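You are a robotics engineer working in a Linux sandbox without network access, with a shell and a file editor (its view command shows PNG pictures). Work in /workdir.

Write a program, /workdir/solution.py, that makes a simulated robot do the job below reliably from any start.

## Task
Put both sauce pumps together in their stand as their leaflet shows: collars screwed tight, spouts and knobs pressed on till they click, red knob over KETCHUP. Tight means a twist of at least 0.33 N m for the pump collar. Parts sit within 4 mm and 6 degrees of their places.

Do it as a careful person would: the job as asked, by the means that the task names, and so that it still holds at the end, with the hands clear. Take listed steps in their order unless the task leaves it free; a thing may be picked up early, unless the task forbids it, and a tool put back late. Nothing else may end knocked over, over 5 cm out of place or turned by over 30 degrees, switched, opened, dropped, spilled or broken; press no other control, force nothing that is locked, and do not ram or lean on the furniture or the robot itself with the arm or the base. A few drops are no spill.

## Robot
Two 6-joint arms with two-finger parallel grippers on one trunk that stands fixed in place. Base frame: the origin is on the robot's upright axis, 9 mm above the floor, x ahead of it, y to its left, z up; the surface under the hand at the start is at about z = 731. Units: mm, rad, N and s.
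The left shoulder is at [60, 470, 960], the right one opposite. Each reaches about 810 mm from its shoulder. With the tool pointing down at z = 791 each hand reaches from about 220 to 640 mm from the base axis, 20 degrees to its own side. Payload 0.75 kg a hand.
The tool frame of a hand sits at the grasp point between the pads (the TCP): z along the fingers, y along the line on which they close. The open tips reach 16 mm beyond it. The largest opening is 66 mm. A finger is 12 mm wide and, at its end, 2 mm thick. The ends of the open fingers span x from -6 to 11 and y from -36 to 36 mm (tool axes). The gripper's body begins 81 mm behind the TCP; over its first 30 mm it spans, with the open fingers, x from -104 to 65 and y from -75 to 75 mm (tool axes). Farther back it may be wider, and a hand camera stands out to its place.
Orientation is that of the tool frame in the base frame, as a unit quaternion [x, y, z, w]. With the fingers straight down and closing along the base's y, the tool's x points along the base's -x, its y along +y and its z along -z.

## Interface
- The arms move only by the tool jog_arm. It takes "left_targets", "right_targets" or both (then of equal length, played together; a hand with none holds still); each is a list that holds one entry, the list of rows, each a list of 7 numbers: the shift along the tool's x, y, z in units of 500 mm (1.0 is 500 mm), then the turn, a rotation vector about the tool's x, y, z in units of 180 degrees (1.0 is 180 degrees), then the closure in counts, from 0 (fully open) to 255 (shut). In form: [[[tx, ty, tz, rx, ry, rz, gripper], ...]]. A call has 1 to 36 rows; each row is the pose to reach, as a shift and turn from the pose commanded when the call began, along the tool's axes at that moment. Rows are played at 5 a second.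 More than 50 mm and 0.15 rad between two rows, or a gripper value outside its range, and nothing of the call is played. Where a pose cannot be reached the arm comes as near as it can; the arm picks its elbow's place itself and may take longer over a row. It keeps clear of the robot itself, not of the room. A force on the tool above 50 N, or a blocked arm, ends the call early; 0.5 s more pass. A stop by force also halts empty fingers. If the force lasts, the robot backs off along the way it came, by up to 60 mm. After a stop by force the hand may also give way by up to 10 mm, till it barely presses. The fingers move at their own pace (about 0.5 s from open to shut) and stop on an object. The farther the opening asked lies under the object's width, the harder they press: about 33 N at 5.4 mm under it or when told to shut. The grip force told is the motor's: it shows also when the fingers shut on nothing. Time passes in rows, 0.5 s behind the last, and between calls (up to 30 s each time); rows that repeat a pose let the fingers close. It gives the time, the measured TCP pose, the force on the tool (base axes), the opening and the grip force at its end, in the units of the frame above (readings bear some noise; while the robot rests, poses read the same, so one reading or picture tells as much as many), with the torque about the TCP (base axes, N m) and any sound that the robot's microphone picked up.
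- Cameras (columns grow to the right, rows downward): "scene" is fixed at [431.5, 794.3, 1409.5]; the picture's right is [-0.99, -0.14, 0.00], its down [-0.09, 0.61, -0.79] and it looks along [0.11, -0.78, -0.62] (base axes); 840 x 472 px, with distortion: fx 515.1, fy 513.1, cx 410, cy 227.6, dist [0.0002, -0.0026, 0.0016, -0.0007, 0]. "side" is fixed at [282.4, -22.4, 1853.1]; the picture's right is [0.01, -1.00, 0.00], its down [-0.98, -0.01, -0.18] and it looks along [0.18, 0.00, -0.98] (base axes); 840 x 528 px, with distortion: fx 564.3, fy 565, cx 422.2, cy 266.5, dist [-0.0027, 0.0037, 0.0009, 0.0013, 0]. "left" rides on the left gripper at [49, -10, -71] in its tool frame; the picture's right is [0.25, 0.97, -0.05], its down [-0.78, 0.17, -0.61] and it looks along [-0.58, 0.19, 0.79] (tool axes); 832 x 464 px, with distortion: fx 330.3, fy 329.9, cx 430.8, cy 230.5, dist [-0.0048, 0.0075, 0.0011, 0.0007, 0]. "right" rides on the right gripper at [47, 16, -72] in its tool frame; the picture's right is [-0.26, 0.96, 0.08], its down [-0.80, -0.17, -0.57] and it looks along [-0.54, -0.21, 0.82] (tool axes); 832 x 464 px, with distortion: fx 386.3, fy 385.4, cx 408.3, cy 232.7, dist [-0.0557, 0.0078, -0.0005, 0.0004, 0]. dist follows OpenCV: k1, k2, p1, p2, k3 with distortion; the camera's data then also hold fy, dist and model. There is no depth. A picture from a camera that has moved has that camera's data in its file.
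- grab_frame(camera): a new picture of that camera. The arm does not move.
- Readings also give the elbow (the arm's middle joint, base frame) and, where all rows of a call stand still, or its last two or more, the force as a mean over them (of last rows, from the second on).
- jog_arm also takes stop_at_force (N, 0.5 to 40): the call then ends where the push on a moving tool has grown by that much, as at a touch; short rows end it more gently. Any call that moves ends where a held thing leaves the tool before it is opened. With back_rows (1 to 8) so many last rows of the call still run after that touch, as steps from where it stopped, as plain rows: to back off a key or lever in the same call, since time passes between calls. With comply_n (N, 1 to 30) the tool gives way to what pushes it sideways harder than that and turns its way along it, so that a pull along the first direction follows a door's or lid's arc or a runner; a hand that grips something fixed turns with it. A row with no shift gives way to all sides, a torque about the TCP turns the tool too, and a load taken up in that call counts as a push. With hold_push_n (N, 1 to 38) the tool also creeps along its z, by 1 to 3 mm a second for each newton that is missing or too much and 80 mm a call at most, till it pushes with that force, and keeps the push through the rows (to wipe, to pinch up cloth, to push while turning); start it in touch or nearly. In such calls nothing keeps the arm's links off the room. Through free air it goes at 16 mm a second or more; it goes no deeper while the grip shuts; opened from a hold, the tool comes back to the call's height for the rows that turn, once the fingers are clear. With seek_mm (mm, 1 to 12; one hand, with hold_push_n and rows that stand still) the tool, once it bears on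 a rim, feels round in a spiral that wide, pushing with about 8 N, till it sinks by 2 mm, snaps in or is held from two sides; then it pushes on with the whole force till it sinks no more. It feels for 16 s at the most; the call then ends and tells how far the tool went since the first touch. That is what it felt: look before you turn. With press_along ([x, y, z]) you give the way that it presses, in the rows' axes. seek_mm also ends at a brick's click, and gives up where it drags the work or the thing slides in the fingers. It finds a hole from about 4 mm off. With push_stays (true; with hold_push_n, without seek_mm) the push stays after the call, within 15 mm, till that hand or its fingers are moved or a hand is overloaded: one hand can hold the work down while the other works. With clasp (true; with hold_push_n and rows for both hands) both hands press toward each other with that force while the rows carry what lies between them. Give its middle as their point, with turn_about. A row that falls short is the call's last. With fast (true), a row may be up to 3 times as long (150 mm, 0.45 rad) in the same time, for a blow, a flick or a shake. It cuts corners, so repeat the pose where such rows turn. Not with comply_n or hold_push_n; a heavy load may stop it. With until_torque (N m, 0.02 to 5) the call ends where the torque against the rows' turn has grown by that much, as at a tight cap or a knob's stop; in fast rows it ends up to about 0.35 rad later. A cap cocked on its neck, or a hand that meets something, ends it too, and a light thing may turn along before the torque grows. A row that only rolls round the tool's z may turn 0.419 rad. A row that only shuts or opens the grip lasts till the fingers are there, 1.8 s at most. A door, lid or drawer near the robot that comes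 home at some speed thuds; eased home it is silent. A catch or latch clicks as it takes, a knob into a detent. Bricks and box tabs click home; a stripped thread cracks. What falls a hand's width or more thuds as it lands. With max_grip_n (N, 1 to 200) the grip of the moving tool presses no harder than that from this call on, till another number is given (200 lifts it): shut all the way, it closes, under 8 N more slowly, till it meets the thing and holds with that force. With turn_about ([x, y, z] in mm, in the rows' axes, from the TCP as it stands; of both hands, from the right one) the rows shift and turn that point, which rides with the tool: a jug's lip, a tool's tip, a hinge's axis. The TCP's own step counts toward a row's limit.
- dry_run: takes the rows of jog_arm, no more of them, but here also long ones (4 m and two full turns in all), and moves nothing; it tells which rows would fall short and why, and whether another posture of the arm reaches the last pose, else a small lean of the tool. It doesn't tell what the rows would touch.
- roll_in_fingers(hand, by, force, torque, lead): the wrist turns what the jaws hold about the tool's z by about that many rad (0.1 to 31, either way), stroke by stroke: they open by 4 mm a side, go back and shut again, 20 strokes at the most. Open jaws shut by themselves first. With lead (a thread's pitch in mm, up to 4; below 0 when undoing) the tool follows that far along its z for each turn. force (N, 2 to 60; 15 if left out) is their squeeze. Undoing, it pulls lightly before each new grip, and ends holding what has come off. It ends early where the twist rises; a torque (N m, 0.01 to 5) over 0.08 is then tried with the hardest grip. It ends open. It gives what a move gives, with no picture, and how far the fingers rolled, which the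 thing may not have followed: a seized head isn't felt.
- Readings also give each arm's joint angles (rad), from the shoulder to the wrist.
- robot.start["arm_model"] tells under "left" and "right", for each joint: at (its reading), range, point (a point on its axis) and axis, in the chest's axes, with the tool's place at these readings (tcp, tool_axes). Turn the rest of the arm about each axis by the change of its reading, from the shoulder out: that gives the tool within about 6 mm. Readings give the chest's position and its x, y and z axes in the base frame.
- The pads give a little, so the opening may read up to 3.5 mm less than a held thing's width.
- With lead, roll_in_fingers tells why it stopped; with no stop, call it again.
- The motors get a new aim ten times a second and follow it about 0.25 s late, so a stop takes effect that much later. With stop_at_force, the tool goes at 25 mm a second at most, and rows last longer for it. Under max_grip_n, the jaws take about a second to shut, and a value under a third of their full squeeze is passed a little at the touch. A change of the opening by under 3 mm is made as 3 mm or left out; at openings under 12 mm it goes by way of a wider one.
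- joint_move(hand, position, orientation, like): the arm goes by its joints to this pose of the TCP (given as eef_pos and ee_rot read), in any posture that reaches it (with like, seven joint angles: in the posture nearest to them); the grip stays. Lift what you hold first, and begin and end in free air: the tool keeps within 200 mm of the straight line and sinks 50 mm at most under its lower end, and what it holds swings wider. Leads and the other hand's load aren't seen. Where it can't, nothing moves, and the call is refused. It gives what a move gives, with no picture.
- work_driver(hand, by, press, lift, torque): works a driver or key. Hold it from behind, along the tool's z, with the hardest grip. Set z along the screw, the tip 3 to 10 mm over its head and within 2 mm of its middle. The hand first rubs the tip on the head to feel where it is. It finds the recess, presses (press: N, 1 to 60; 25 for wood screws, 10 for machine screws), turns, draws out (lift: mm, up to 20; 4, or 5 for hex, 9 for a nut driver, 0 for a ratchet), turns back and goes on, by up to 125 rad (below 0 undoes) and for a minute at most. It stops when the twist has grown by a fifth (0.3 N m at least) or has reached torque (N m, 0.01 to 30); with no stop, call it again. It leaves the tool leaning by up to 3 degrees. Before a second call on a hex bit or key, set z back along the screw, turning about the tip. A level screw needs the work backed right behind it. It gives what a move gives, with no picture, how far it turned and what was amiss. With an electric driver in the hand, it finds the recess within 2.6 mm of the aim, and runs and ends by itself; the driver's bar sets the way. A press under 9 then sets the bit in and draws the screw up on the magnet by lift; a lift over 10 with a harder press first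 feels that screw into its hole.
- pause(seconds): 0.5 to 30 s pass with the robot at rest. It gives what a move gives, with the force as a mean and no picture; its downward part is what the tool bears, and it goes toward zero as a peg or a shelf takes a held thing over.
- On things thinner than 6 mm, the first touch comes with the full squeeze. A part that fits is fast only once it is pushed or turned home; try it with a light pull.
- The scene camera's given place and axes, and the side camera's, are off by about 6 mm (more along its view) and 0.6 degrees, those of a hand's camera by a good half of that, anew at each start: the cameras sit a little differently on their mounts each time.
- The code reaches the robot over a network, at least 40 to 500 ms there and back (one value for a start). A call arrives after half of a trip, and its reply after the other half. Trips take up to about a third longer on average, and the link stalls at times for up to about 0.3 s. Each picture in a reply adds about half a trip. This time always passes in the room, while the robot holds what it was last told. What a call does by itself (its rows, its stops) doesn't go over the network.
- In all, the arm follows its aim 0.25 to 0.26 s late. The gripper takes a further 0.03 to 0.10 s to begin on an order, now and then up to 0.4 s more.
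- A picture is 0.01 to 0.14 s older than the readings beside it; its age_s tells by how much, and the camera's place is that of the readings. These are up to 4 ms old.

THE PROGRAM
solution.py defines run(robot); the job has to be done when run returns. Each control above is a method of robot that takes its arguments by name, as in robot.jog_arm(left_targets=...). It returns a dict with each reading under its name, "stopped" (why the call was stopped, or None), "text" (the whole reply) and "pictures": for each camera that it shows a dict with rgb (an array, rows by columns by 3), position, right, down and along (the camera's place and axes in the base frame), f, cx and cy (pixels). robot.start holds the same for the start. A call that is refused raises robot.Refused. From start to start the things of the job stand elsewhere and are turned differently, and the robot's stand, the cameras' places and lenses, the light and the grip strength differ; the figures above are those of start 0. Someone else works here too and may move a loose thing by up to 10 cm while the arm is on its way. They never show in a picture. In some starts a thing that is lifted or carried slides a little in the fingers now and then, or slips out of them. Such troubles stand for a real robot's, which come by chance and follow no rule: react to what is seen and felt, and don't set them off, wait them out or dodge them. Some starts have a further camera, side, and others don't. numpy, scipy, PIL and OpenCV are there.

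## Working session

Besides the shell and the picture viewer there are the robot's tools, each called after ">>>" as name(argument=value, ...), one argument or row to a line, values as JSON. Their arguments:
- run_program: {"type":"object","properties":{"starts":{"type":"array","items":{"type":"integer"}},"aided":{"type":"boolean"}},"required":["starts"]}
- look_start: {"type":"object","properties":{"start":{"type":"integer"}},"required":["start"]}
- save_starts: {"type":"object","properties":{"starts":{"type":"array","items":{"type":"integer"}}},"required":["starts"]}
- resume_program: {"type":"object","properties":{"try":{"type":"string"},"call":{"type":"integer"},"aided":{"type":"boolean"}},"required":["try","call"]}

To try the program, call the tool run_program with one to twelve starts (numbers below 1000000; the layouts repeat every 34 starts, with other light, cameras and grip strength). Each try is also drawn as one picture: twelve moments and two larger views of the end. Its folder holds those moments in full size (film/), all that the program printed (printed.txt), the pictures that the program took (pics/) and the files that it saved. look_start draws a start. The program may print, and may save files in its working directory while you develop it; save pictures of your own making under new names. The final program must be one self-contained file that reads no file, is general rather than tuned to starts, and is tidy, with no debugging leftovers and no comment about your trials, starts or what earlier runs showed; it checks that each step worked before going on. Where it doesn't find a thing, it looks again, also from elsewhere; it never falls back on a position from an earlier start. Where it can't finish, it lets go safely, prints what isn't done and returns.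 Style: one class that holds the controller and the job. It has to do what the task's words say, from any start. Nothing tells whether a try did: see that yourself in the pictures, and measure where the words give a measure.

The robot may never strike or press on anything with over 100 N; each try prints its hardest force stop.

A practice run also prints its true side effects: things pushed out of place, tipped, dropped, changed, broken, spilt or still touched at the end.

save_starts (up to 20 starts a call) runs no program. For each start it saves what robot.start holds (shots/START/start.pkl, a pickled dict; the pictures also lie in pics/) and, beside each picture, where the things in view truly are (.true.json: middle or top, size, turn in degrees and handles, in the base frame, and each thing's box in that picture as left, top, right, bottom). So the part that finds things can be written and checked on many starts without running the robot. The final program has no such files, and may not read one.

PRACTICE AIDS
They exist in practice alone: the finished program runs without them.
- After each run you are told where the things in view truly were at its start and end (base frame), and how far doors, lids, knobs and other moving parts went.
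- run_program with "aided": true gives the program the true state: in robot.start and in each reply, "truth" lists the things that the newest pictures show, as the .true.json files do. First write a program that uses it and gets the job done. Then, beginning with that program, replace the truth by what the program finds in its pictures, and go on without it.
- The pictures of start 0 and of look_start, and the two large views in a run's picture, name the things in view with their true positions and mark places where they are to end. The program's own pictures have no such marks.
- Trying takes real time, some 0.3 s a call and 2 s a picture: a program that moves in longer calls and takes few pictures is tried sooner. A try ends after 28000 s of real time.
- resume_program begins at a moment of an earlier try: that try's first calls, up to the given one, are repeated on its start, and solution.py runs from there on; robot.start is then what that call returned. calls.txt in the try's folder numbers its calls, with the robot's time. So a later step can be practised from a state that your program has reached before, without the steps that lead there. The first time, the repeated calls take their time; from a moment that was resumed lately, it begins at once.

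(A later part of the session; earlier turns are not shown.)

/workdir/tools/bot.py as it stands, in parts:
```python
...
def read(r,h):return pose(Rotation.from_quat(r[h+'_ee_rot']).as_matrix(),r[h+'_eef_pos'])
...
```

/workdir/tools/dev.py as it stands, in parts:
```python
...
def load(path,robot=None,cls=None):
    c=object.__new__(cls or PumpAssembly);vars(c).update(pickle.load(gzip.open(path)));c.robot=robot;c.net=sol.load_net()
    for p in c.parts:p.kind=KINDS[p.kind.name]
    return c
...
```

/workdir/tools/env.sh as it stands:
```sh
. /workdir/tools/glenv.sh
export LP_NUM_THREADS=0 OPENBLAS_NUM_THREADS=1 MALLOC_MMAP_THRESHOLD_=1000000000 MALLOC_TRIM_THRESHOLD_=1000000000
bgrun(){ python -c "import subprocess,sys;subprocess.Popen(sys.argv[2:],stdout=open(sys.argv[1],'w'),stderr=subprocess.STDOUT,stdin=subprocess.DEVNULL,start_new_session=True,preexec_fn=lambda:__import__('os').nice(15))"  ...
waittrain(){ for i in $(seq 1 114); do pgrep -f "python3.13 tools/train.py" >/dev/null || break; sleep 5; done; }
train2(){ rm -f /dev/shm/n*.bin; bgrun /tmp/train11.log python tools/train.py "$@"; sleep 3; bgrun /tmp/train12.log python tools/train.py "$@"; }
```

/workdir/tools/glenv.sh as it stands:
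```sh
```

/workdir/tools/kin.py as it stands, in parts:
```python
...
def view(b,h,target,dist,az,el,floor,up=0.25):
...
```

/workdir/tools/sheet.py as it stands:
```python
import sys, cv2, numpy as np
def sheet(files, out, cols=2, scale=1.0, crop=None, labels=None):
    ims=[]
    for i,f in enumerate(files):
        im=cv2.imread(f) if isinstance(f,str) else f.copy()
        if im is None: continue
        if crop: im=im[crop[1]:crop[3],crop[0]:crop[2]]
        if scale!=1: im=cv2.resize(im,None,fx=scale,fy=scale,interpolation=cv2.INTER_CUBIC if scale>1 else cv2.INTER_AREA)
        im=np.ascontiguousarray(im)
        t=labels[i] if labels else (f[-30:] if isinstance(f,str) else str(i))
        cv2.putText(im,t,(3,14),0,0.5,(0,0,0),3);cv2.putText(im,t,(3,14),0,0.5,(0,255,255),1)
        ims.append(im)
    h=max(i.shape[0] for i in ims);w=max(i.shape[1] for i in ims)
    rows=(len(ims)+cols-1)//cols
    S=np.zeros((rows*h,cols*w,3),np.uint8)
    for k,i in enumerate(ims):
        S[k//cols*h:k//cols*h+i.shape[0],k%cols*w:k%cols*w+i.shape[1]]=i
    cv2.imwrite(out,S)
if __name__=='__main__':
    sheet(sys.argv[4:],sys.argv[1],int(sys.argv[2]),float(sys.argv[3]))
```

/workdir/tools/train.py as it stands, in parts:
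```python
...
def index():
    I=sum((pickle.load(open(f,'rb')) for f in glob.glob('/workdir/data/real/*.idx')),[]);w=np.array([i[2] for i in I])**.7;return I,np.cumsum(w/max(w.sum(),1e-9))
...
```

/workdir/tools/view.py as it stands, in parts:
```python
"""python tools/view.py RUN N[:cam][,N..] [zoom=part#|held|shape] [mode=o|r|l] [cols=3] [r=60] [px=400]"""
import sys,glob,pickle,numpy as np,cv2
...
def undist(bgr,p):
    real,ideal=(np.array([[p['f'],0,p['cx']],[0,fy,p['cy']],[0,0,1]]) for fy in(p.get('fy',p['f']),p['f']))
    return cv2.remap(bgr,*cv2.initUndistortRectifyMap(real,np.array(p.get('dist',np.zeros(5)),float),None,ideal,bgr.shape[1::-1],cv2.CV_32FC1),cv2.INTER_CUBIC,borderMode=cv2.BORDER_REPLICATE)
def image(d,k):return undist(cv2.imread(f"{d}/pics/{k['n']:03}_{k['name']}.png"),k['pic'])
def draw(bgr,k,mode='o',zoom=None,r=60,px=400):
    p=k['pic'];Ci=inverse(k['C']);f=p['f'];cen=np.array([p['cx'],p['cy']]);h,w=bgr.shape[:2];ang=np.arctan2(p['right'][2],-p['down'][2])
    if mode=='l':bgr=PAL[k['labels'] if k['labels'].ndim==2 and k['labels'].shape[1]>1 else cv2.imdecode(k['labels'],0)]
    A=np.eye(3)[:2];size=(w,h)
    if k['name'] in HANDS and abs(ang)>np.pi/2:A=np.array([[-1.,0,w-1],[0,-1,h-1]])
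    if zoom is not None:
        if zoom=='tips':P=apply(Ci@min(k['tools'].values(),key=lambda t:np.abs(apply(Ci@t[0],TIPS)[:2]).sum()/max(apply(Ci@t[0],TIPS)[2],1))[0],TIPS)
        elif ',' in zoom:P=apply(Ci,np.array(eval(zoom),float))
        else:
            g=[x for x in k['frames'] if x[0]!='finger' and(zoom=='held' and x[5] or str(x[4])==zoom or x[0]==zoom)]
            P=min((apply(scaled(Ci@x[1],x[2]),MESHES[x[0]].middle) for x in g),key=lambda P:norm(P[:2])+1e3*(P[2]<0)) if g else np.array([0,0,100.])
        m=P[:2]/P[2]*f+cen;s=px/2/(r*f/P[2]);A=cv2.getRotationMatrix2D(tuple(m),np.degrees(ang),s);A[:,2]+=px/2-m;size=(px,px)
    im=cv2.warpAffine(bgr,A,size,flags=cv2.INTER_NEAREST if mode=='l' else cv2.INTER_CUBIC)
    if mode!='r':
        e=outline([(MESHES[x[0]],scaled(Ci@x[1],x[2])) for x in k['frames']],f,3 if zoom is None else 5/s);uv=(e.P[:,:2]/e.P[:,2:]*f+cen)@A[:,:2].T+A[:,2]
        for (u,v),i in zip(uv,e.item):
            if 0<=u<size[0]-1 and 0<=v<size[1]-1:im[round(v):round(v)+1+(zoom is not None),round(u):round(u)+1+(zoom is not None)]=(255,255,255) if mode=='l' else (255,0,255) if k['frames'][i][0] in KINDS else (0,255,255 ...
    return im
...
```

```bash
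cd /workdir && python - <<'E'
s=open('tools/view.py').read()
old=s[s.index("def image(d,k)"):s.index("def draw(")]
new='''INDEX={}
def file_of(d,k):
    if d not in INDEX:
        import json;INDEX[d]={}
        for f in sorted(glob.glob(d+'/pics/*.json')):
            if '.true' not in f:j=json.load(open(f));INDEX[d].setdefault((tuple(j['position']),tuple(j['along']),j.get('age_s')),f[:-4]+'png')
    p=k['pic'];return INDEX[d].get((tuple(map(float,p['position'])),tuple(map(float,p['along'])),p.get('age_s')),f"{d}/pics/{k['n']:03}_{k['name']}.png")
def image(d,k):return undist(cv2.imread(file_of(d,k)),k['pic'])
'''
open('tools/view.py','w').write(s.replace(old,new))
E
. tools/env.sh; python tools/view.py 015_4 47,56 zoom=grate r=50 px=700 mode=or cols=2
```

```text
(no output)
```

View /workdir/v/a.png

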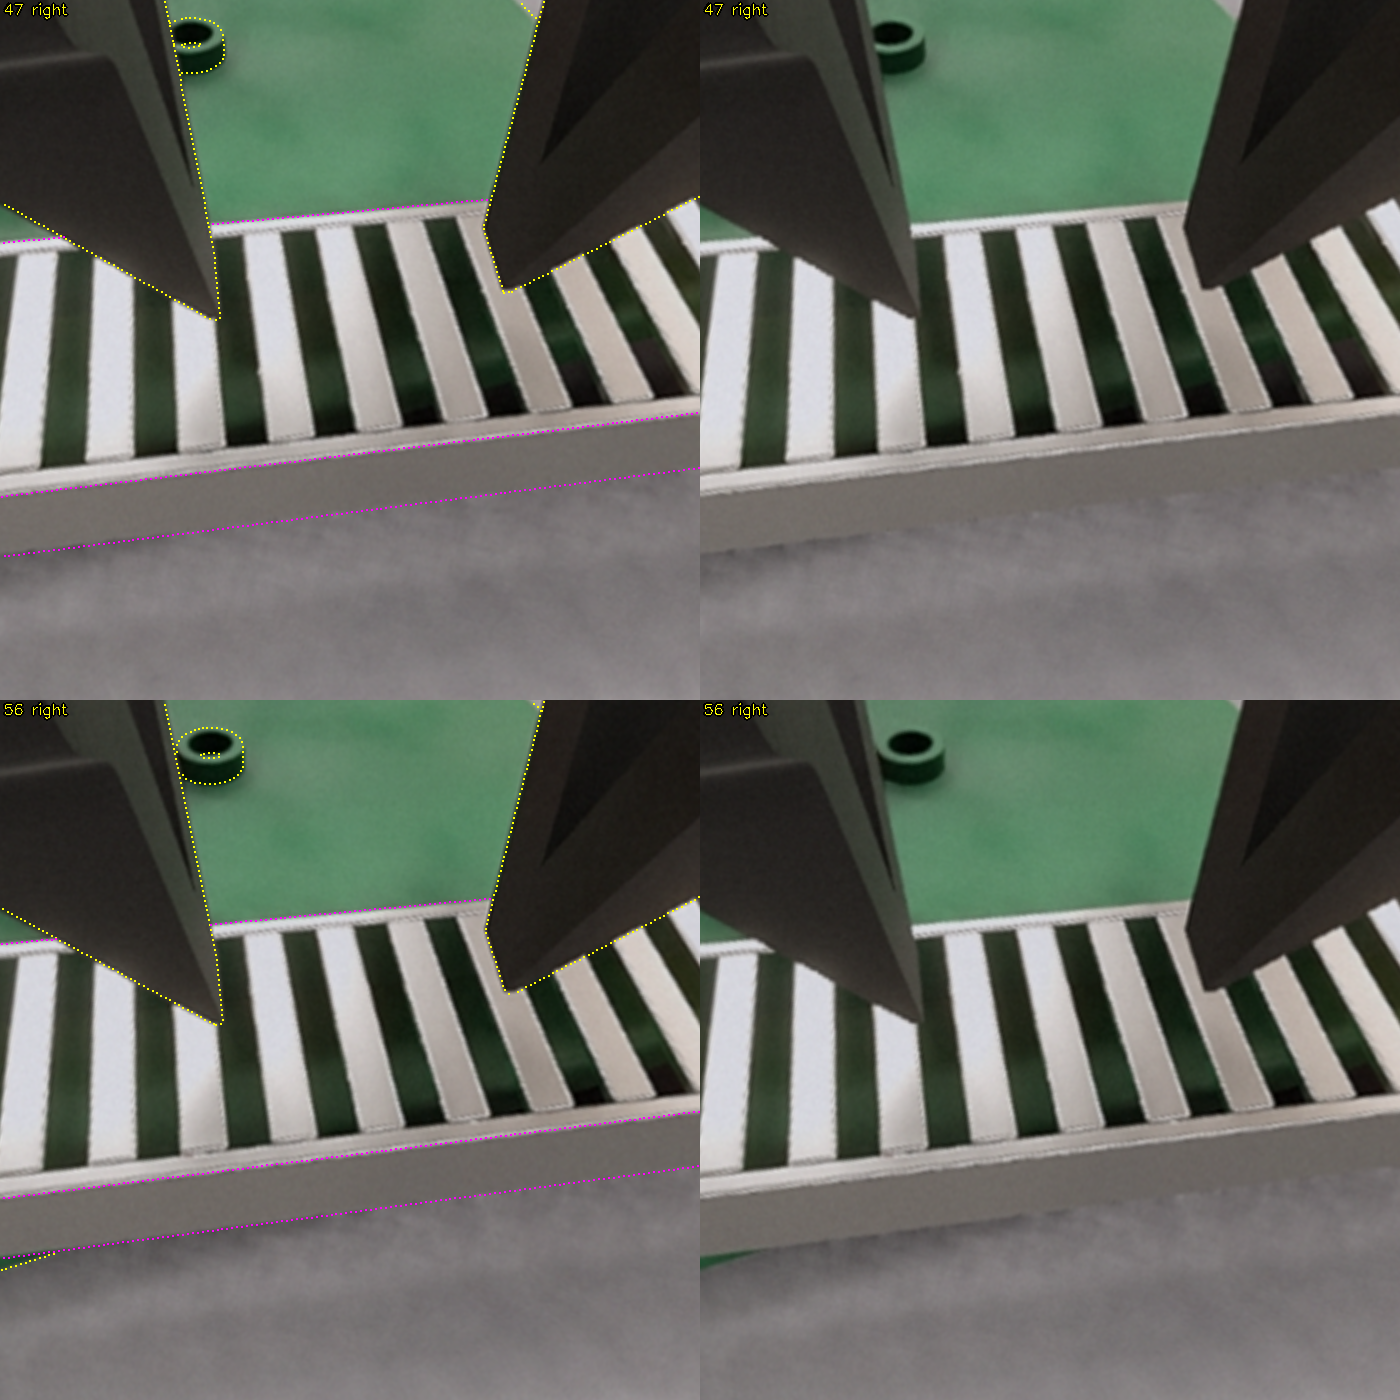

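```bash
cd /workdir && tail -22 runs/015_start4/trace.txt | cut -c1-170 | head -12; grep -n "look\|xx" runs/015_start1/trace.txt | cut -c1-170| tail -14; . tools/env.sh; python tools/view.py 015_4 187-190 mode=ol cols=2 scale=.8
```

```text
  File "/workdir/tools/dev.py", line 87, in run
    else:c.run()
         ~~~~~^^
  File "/workdir/build/sol.py", line 1465, in run
    self.put_in(kind, bay)
    ~~~~~~~~~~~^^^^^^^^^^^
  File "/workdir/tools/dev.py", line 64, in g
    try:r=f(c,*a,**k)
          ~^^^^^^^^^^
  File "/workdir/build/sol.py", line 1449, in put_in
    self.set_down(plan.arm, plan.spot)
    ~~~~~~~~~~~~~^^^^^^^^^^^^^^^^^^^^^
19:  11   33.1    look right stand 0.68  (0.2s)
21:  13   38.2    look right stand 0.67  (0.2s)
23:  15   43.7    look right stand 0.66  (0.2s)
53:  17   57.5    look left stand 0.63 pan23:0.63 (0.3s)
55:  17   57.5      xx glide RuntimeError('the left arm does not reach that far')
56:  17   57.5     xx close_in RuntimeError('the left arm does not reach that far')
57:  17   57.5    xx pick RuntimeError('the left arm does not reach that far')
62:  19   64.6    look left stand 0.71 pan23:0.93 spo31:0.15 (0.3s)
65:  21   67.6    look left stand 0.54 pan23:0.65 bar29:0.00 (0.4s)
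70:  25   74.4    look left stand 0.53 pan23:0.47 jar26:0.12 bar29:0.05 (0.5s) held [420.7 146.3 786.4] tilt 0.9 yaw -19.6
77:  30   97.3    look left right stand 0.49 pan23:0.15 jar25:0.25 lid28:0.43 plu33:0.48 bal42:0.52 (0.7s) held [500.8 -44.1 781.7] tilt 0.3 yaw -0.1
78:  32   97.3    look left right stand 0.51 pan23:0.17 jar25:0.14 lid28:0.48 plu33:0.56 bal42:0.58 (0.8s) held [500.9 -44.1 781.7] tilt 0.3 yaw -0.0
79:  32   97.3    xx insert RuntimeError('the pan has slipped')
80:  32   97.3   xx put_in RuntimeError('the pan has slipped')
```

View /workdir/v/a.png

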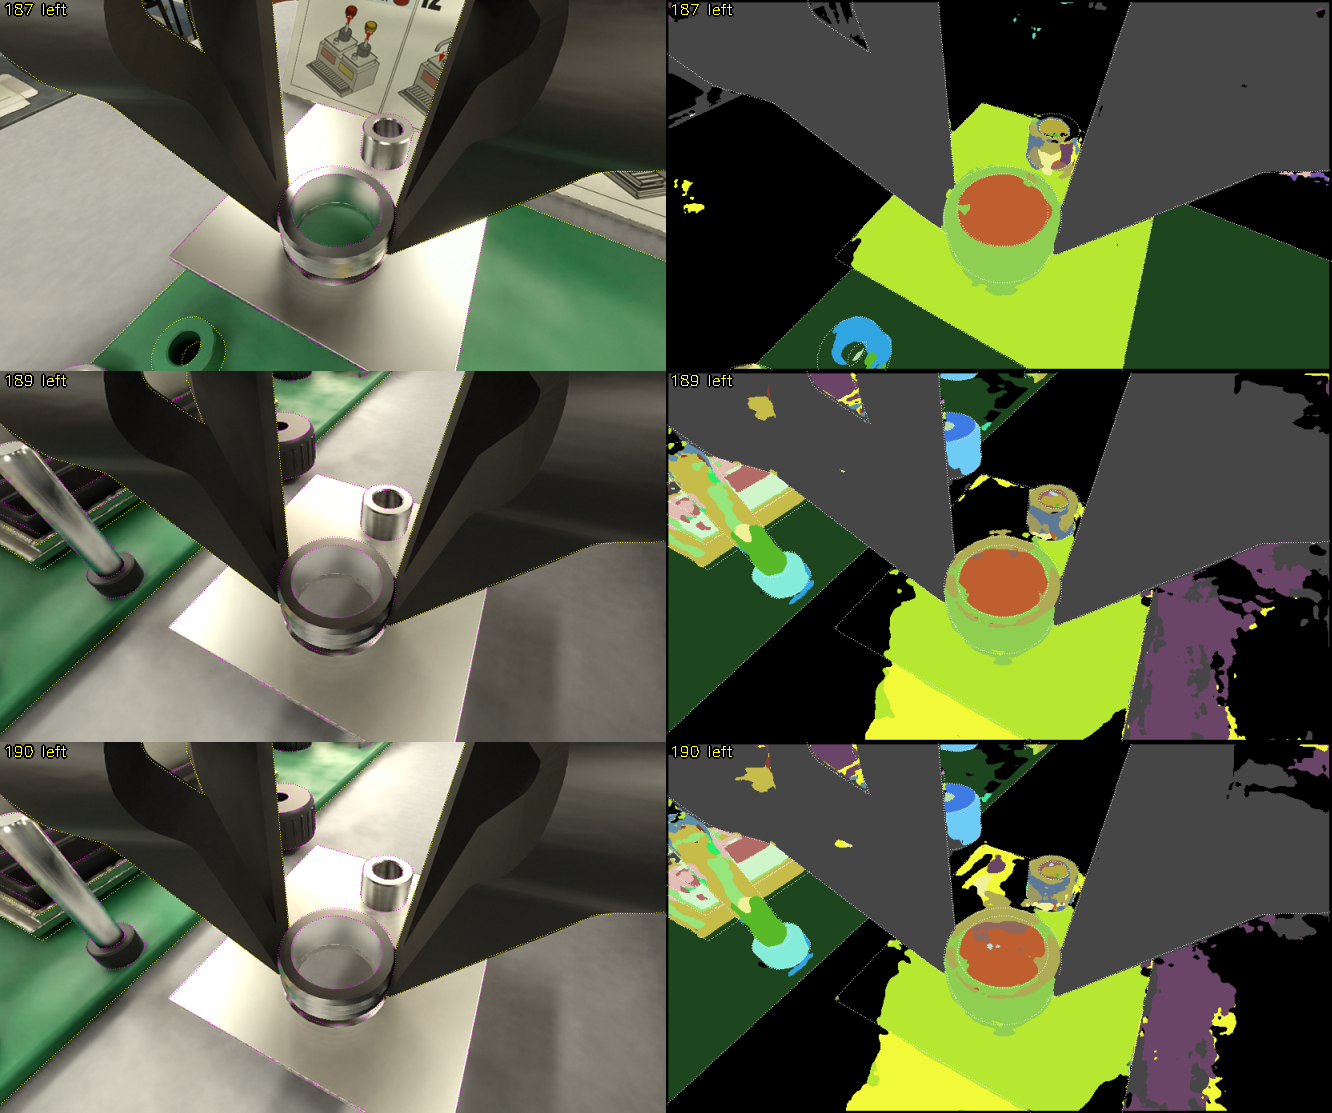

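```bash
cd /workdir && . tools/env.sh; python tools/view.py 015_1 25,29,30 mode=ol cols=2 scale=.8; cp v/a.png v/b.png; sed -n 1,48p runs/015_start3/trace.txt | cut -c1-120 | grep -v travel;  python tools/view.py 015_3 4-8 mode=ol cols=2 scale=.8
```

```text
   0    0.0  survey
   0    0.0   find_stand scene,right,left,side
   0    0.0    look side stand 0.67  (0.2s)
   0    0.0    look scene stand 0.53  (0.7s)
   0    0.0    look right stand 0.71  (0.2s)
   0    0.0    look left stand 0.74  (0.2s)
   0    0.0    -> True
   1    3.2   get_in_step left [ 278.4   82.3 1061.6] t3 a138 err [ 0.3  0.4 -0. ] 
   2    3.9   get_in_step right [ 368.8 -201.4 1023. ] t3 a-79 err [-0.8 -0.5 -0.2] 
   2    3.9   look_round left
   4    9.5    look left stand 0.81  (0.2s)
   6   13.7    look left stand 0.64  (0.2s)
   8   18.4    look left stand 0.59  (0.7s)
   8   18.4   look_round right
  10   24.7    look right stand 0.66  (0.2s)
  12   28.6    look right stand 0.63  (0.2s)
  14   33.2    look right stand 0.53  (0.7s)
  14   33.2   find pan#23 True 0.78 [482.  222.  746.4] tilt 0.0 yaw 2.1 
  14   33.2   find grate#24 True 0.72 [ 498.  -253.1  746.2] tilt 0.0 yaw 2.8 (0.4s)
  14   33.2   find jar#25 True 0.42 [ 742.2 -201.4  787.6] tilt 89.6 yaw -4.6 (0.5s)
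  14   33.2   find jar#26 True 0.79 [680.3 147.8 746.4] tilt 0.0 yaw -89.7 (0.5s)
  14   33.2   find lid#27 True 0.91 [683.8 276.5 746.4] tilt 0.0 yaw 165.2 (0.5s)
  14   33.2   find lid#28 True 0.77 [ 709.  -315.6  746.2] tilt 0.0 yaw 102.5 (0.5s)
  14   33.2   find barrel#29 True 0.54 [ 615.7 -184.   746.2] tilt 0.0 yaw -120.1 
  14   33.2   find barrel#30 True 0.78 [601.6 142.7 746.4] tilt 0.0 yaw -102.5 (0.3s)
  14   33.2   find spout#31 True 0.46 [626.7 328.2 753. ] tilt 90.5 yaw 19.4 
  14   33.2   find spout#32 True 0.39 [ 616.6 -353.7  753.9] tilt 86.3 yaw 117.2 
  14   33.2   find plunger#33 True 0.54 [ 604.7 -265.3  746.2] tilt 0.0 yaw -4.8 
  14   33.2   find plunger#34 False 0.00 [627.3 -20.2 746.3] tilt 0.0 yaw 2.5 
  14   33.2   find collar#35 True 0.77 [543.6 137.7 746.4] tilt 0.0 yaw 150.8 (0.5s)
  14   33.2   find collar#36 True 0.65 [ 473.  -137.3  746.3] tilt 0.0 yaw 26.1 (0.5s)
  14   33.2   find spring#37 True 0.65 [ 575.4 -315.   745.7] tilt 0.0 yaw -84.5 
  14   33.2   find spring#38 True 0.79 [582.7 276.3 746. ] tilt 0.0 yaw 98.4 
  14   33.2   find knob#39 True 0.63 [ 555.2 -270.4  746.2] tilt 0.0 yaw 178.8 
  14   33.2   find knob#40 True 0.83 [549.6 234.2 746.4] tilt 0.0 yaw 104.8 
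  14   33.2   find ball#41 True 0.52 [466.2 346.  747.4] tilt 0.0 yaw 2.5 
  14   33.2   find ball#42 True 0.64 [ 544.2 -399.9  746.2] tilt 0.0 yaw 2.5 
  14   33.2  redness stand 8 1 -> 0.64 
  14   33.2  redness stand 8 -1 -> 0.13 
  14   33.2  redness knob#39 34 -> 0.64 
  14   33.2  redness knob#40 34 -> 0.09 
  14   33.2  put_in pan 0
```

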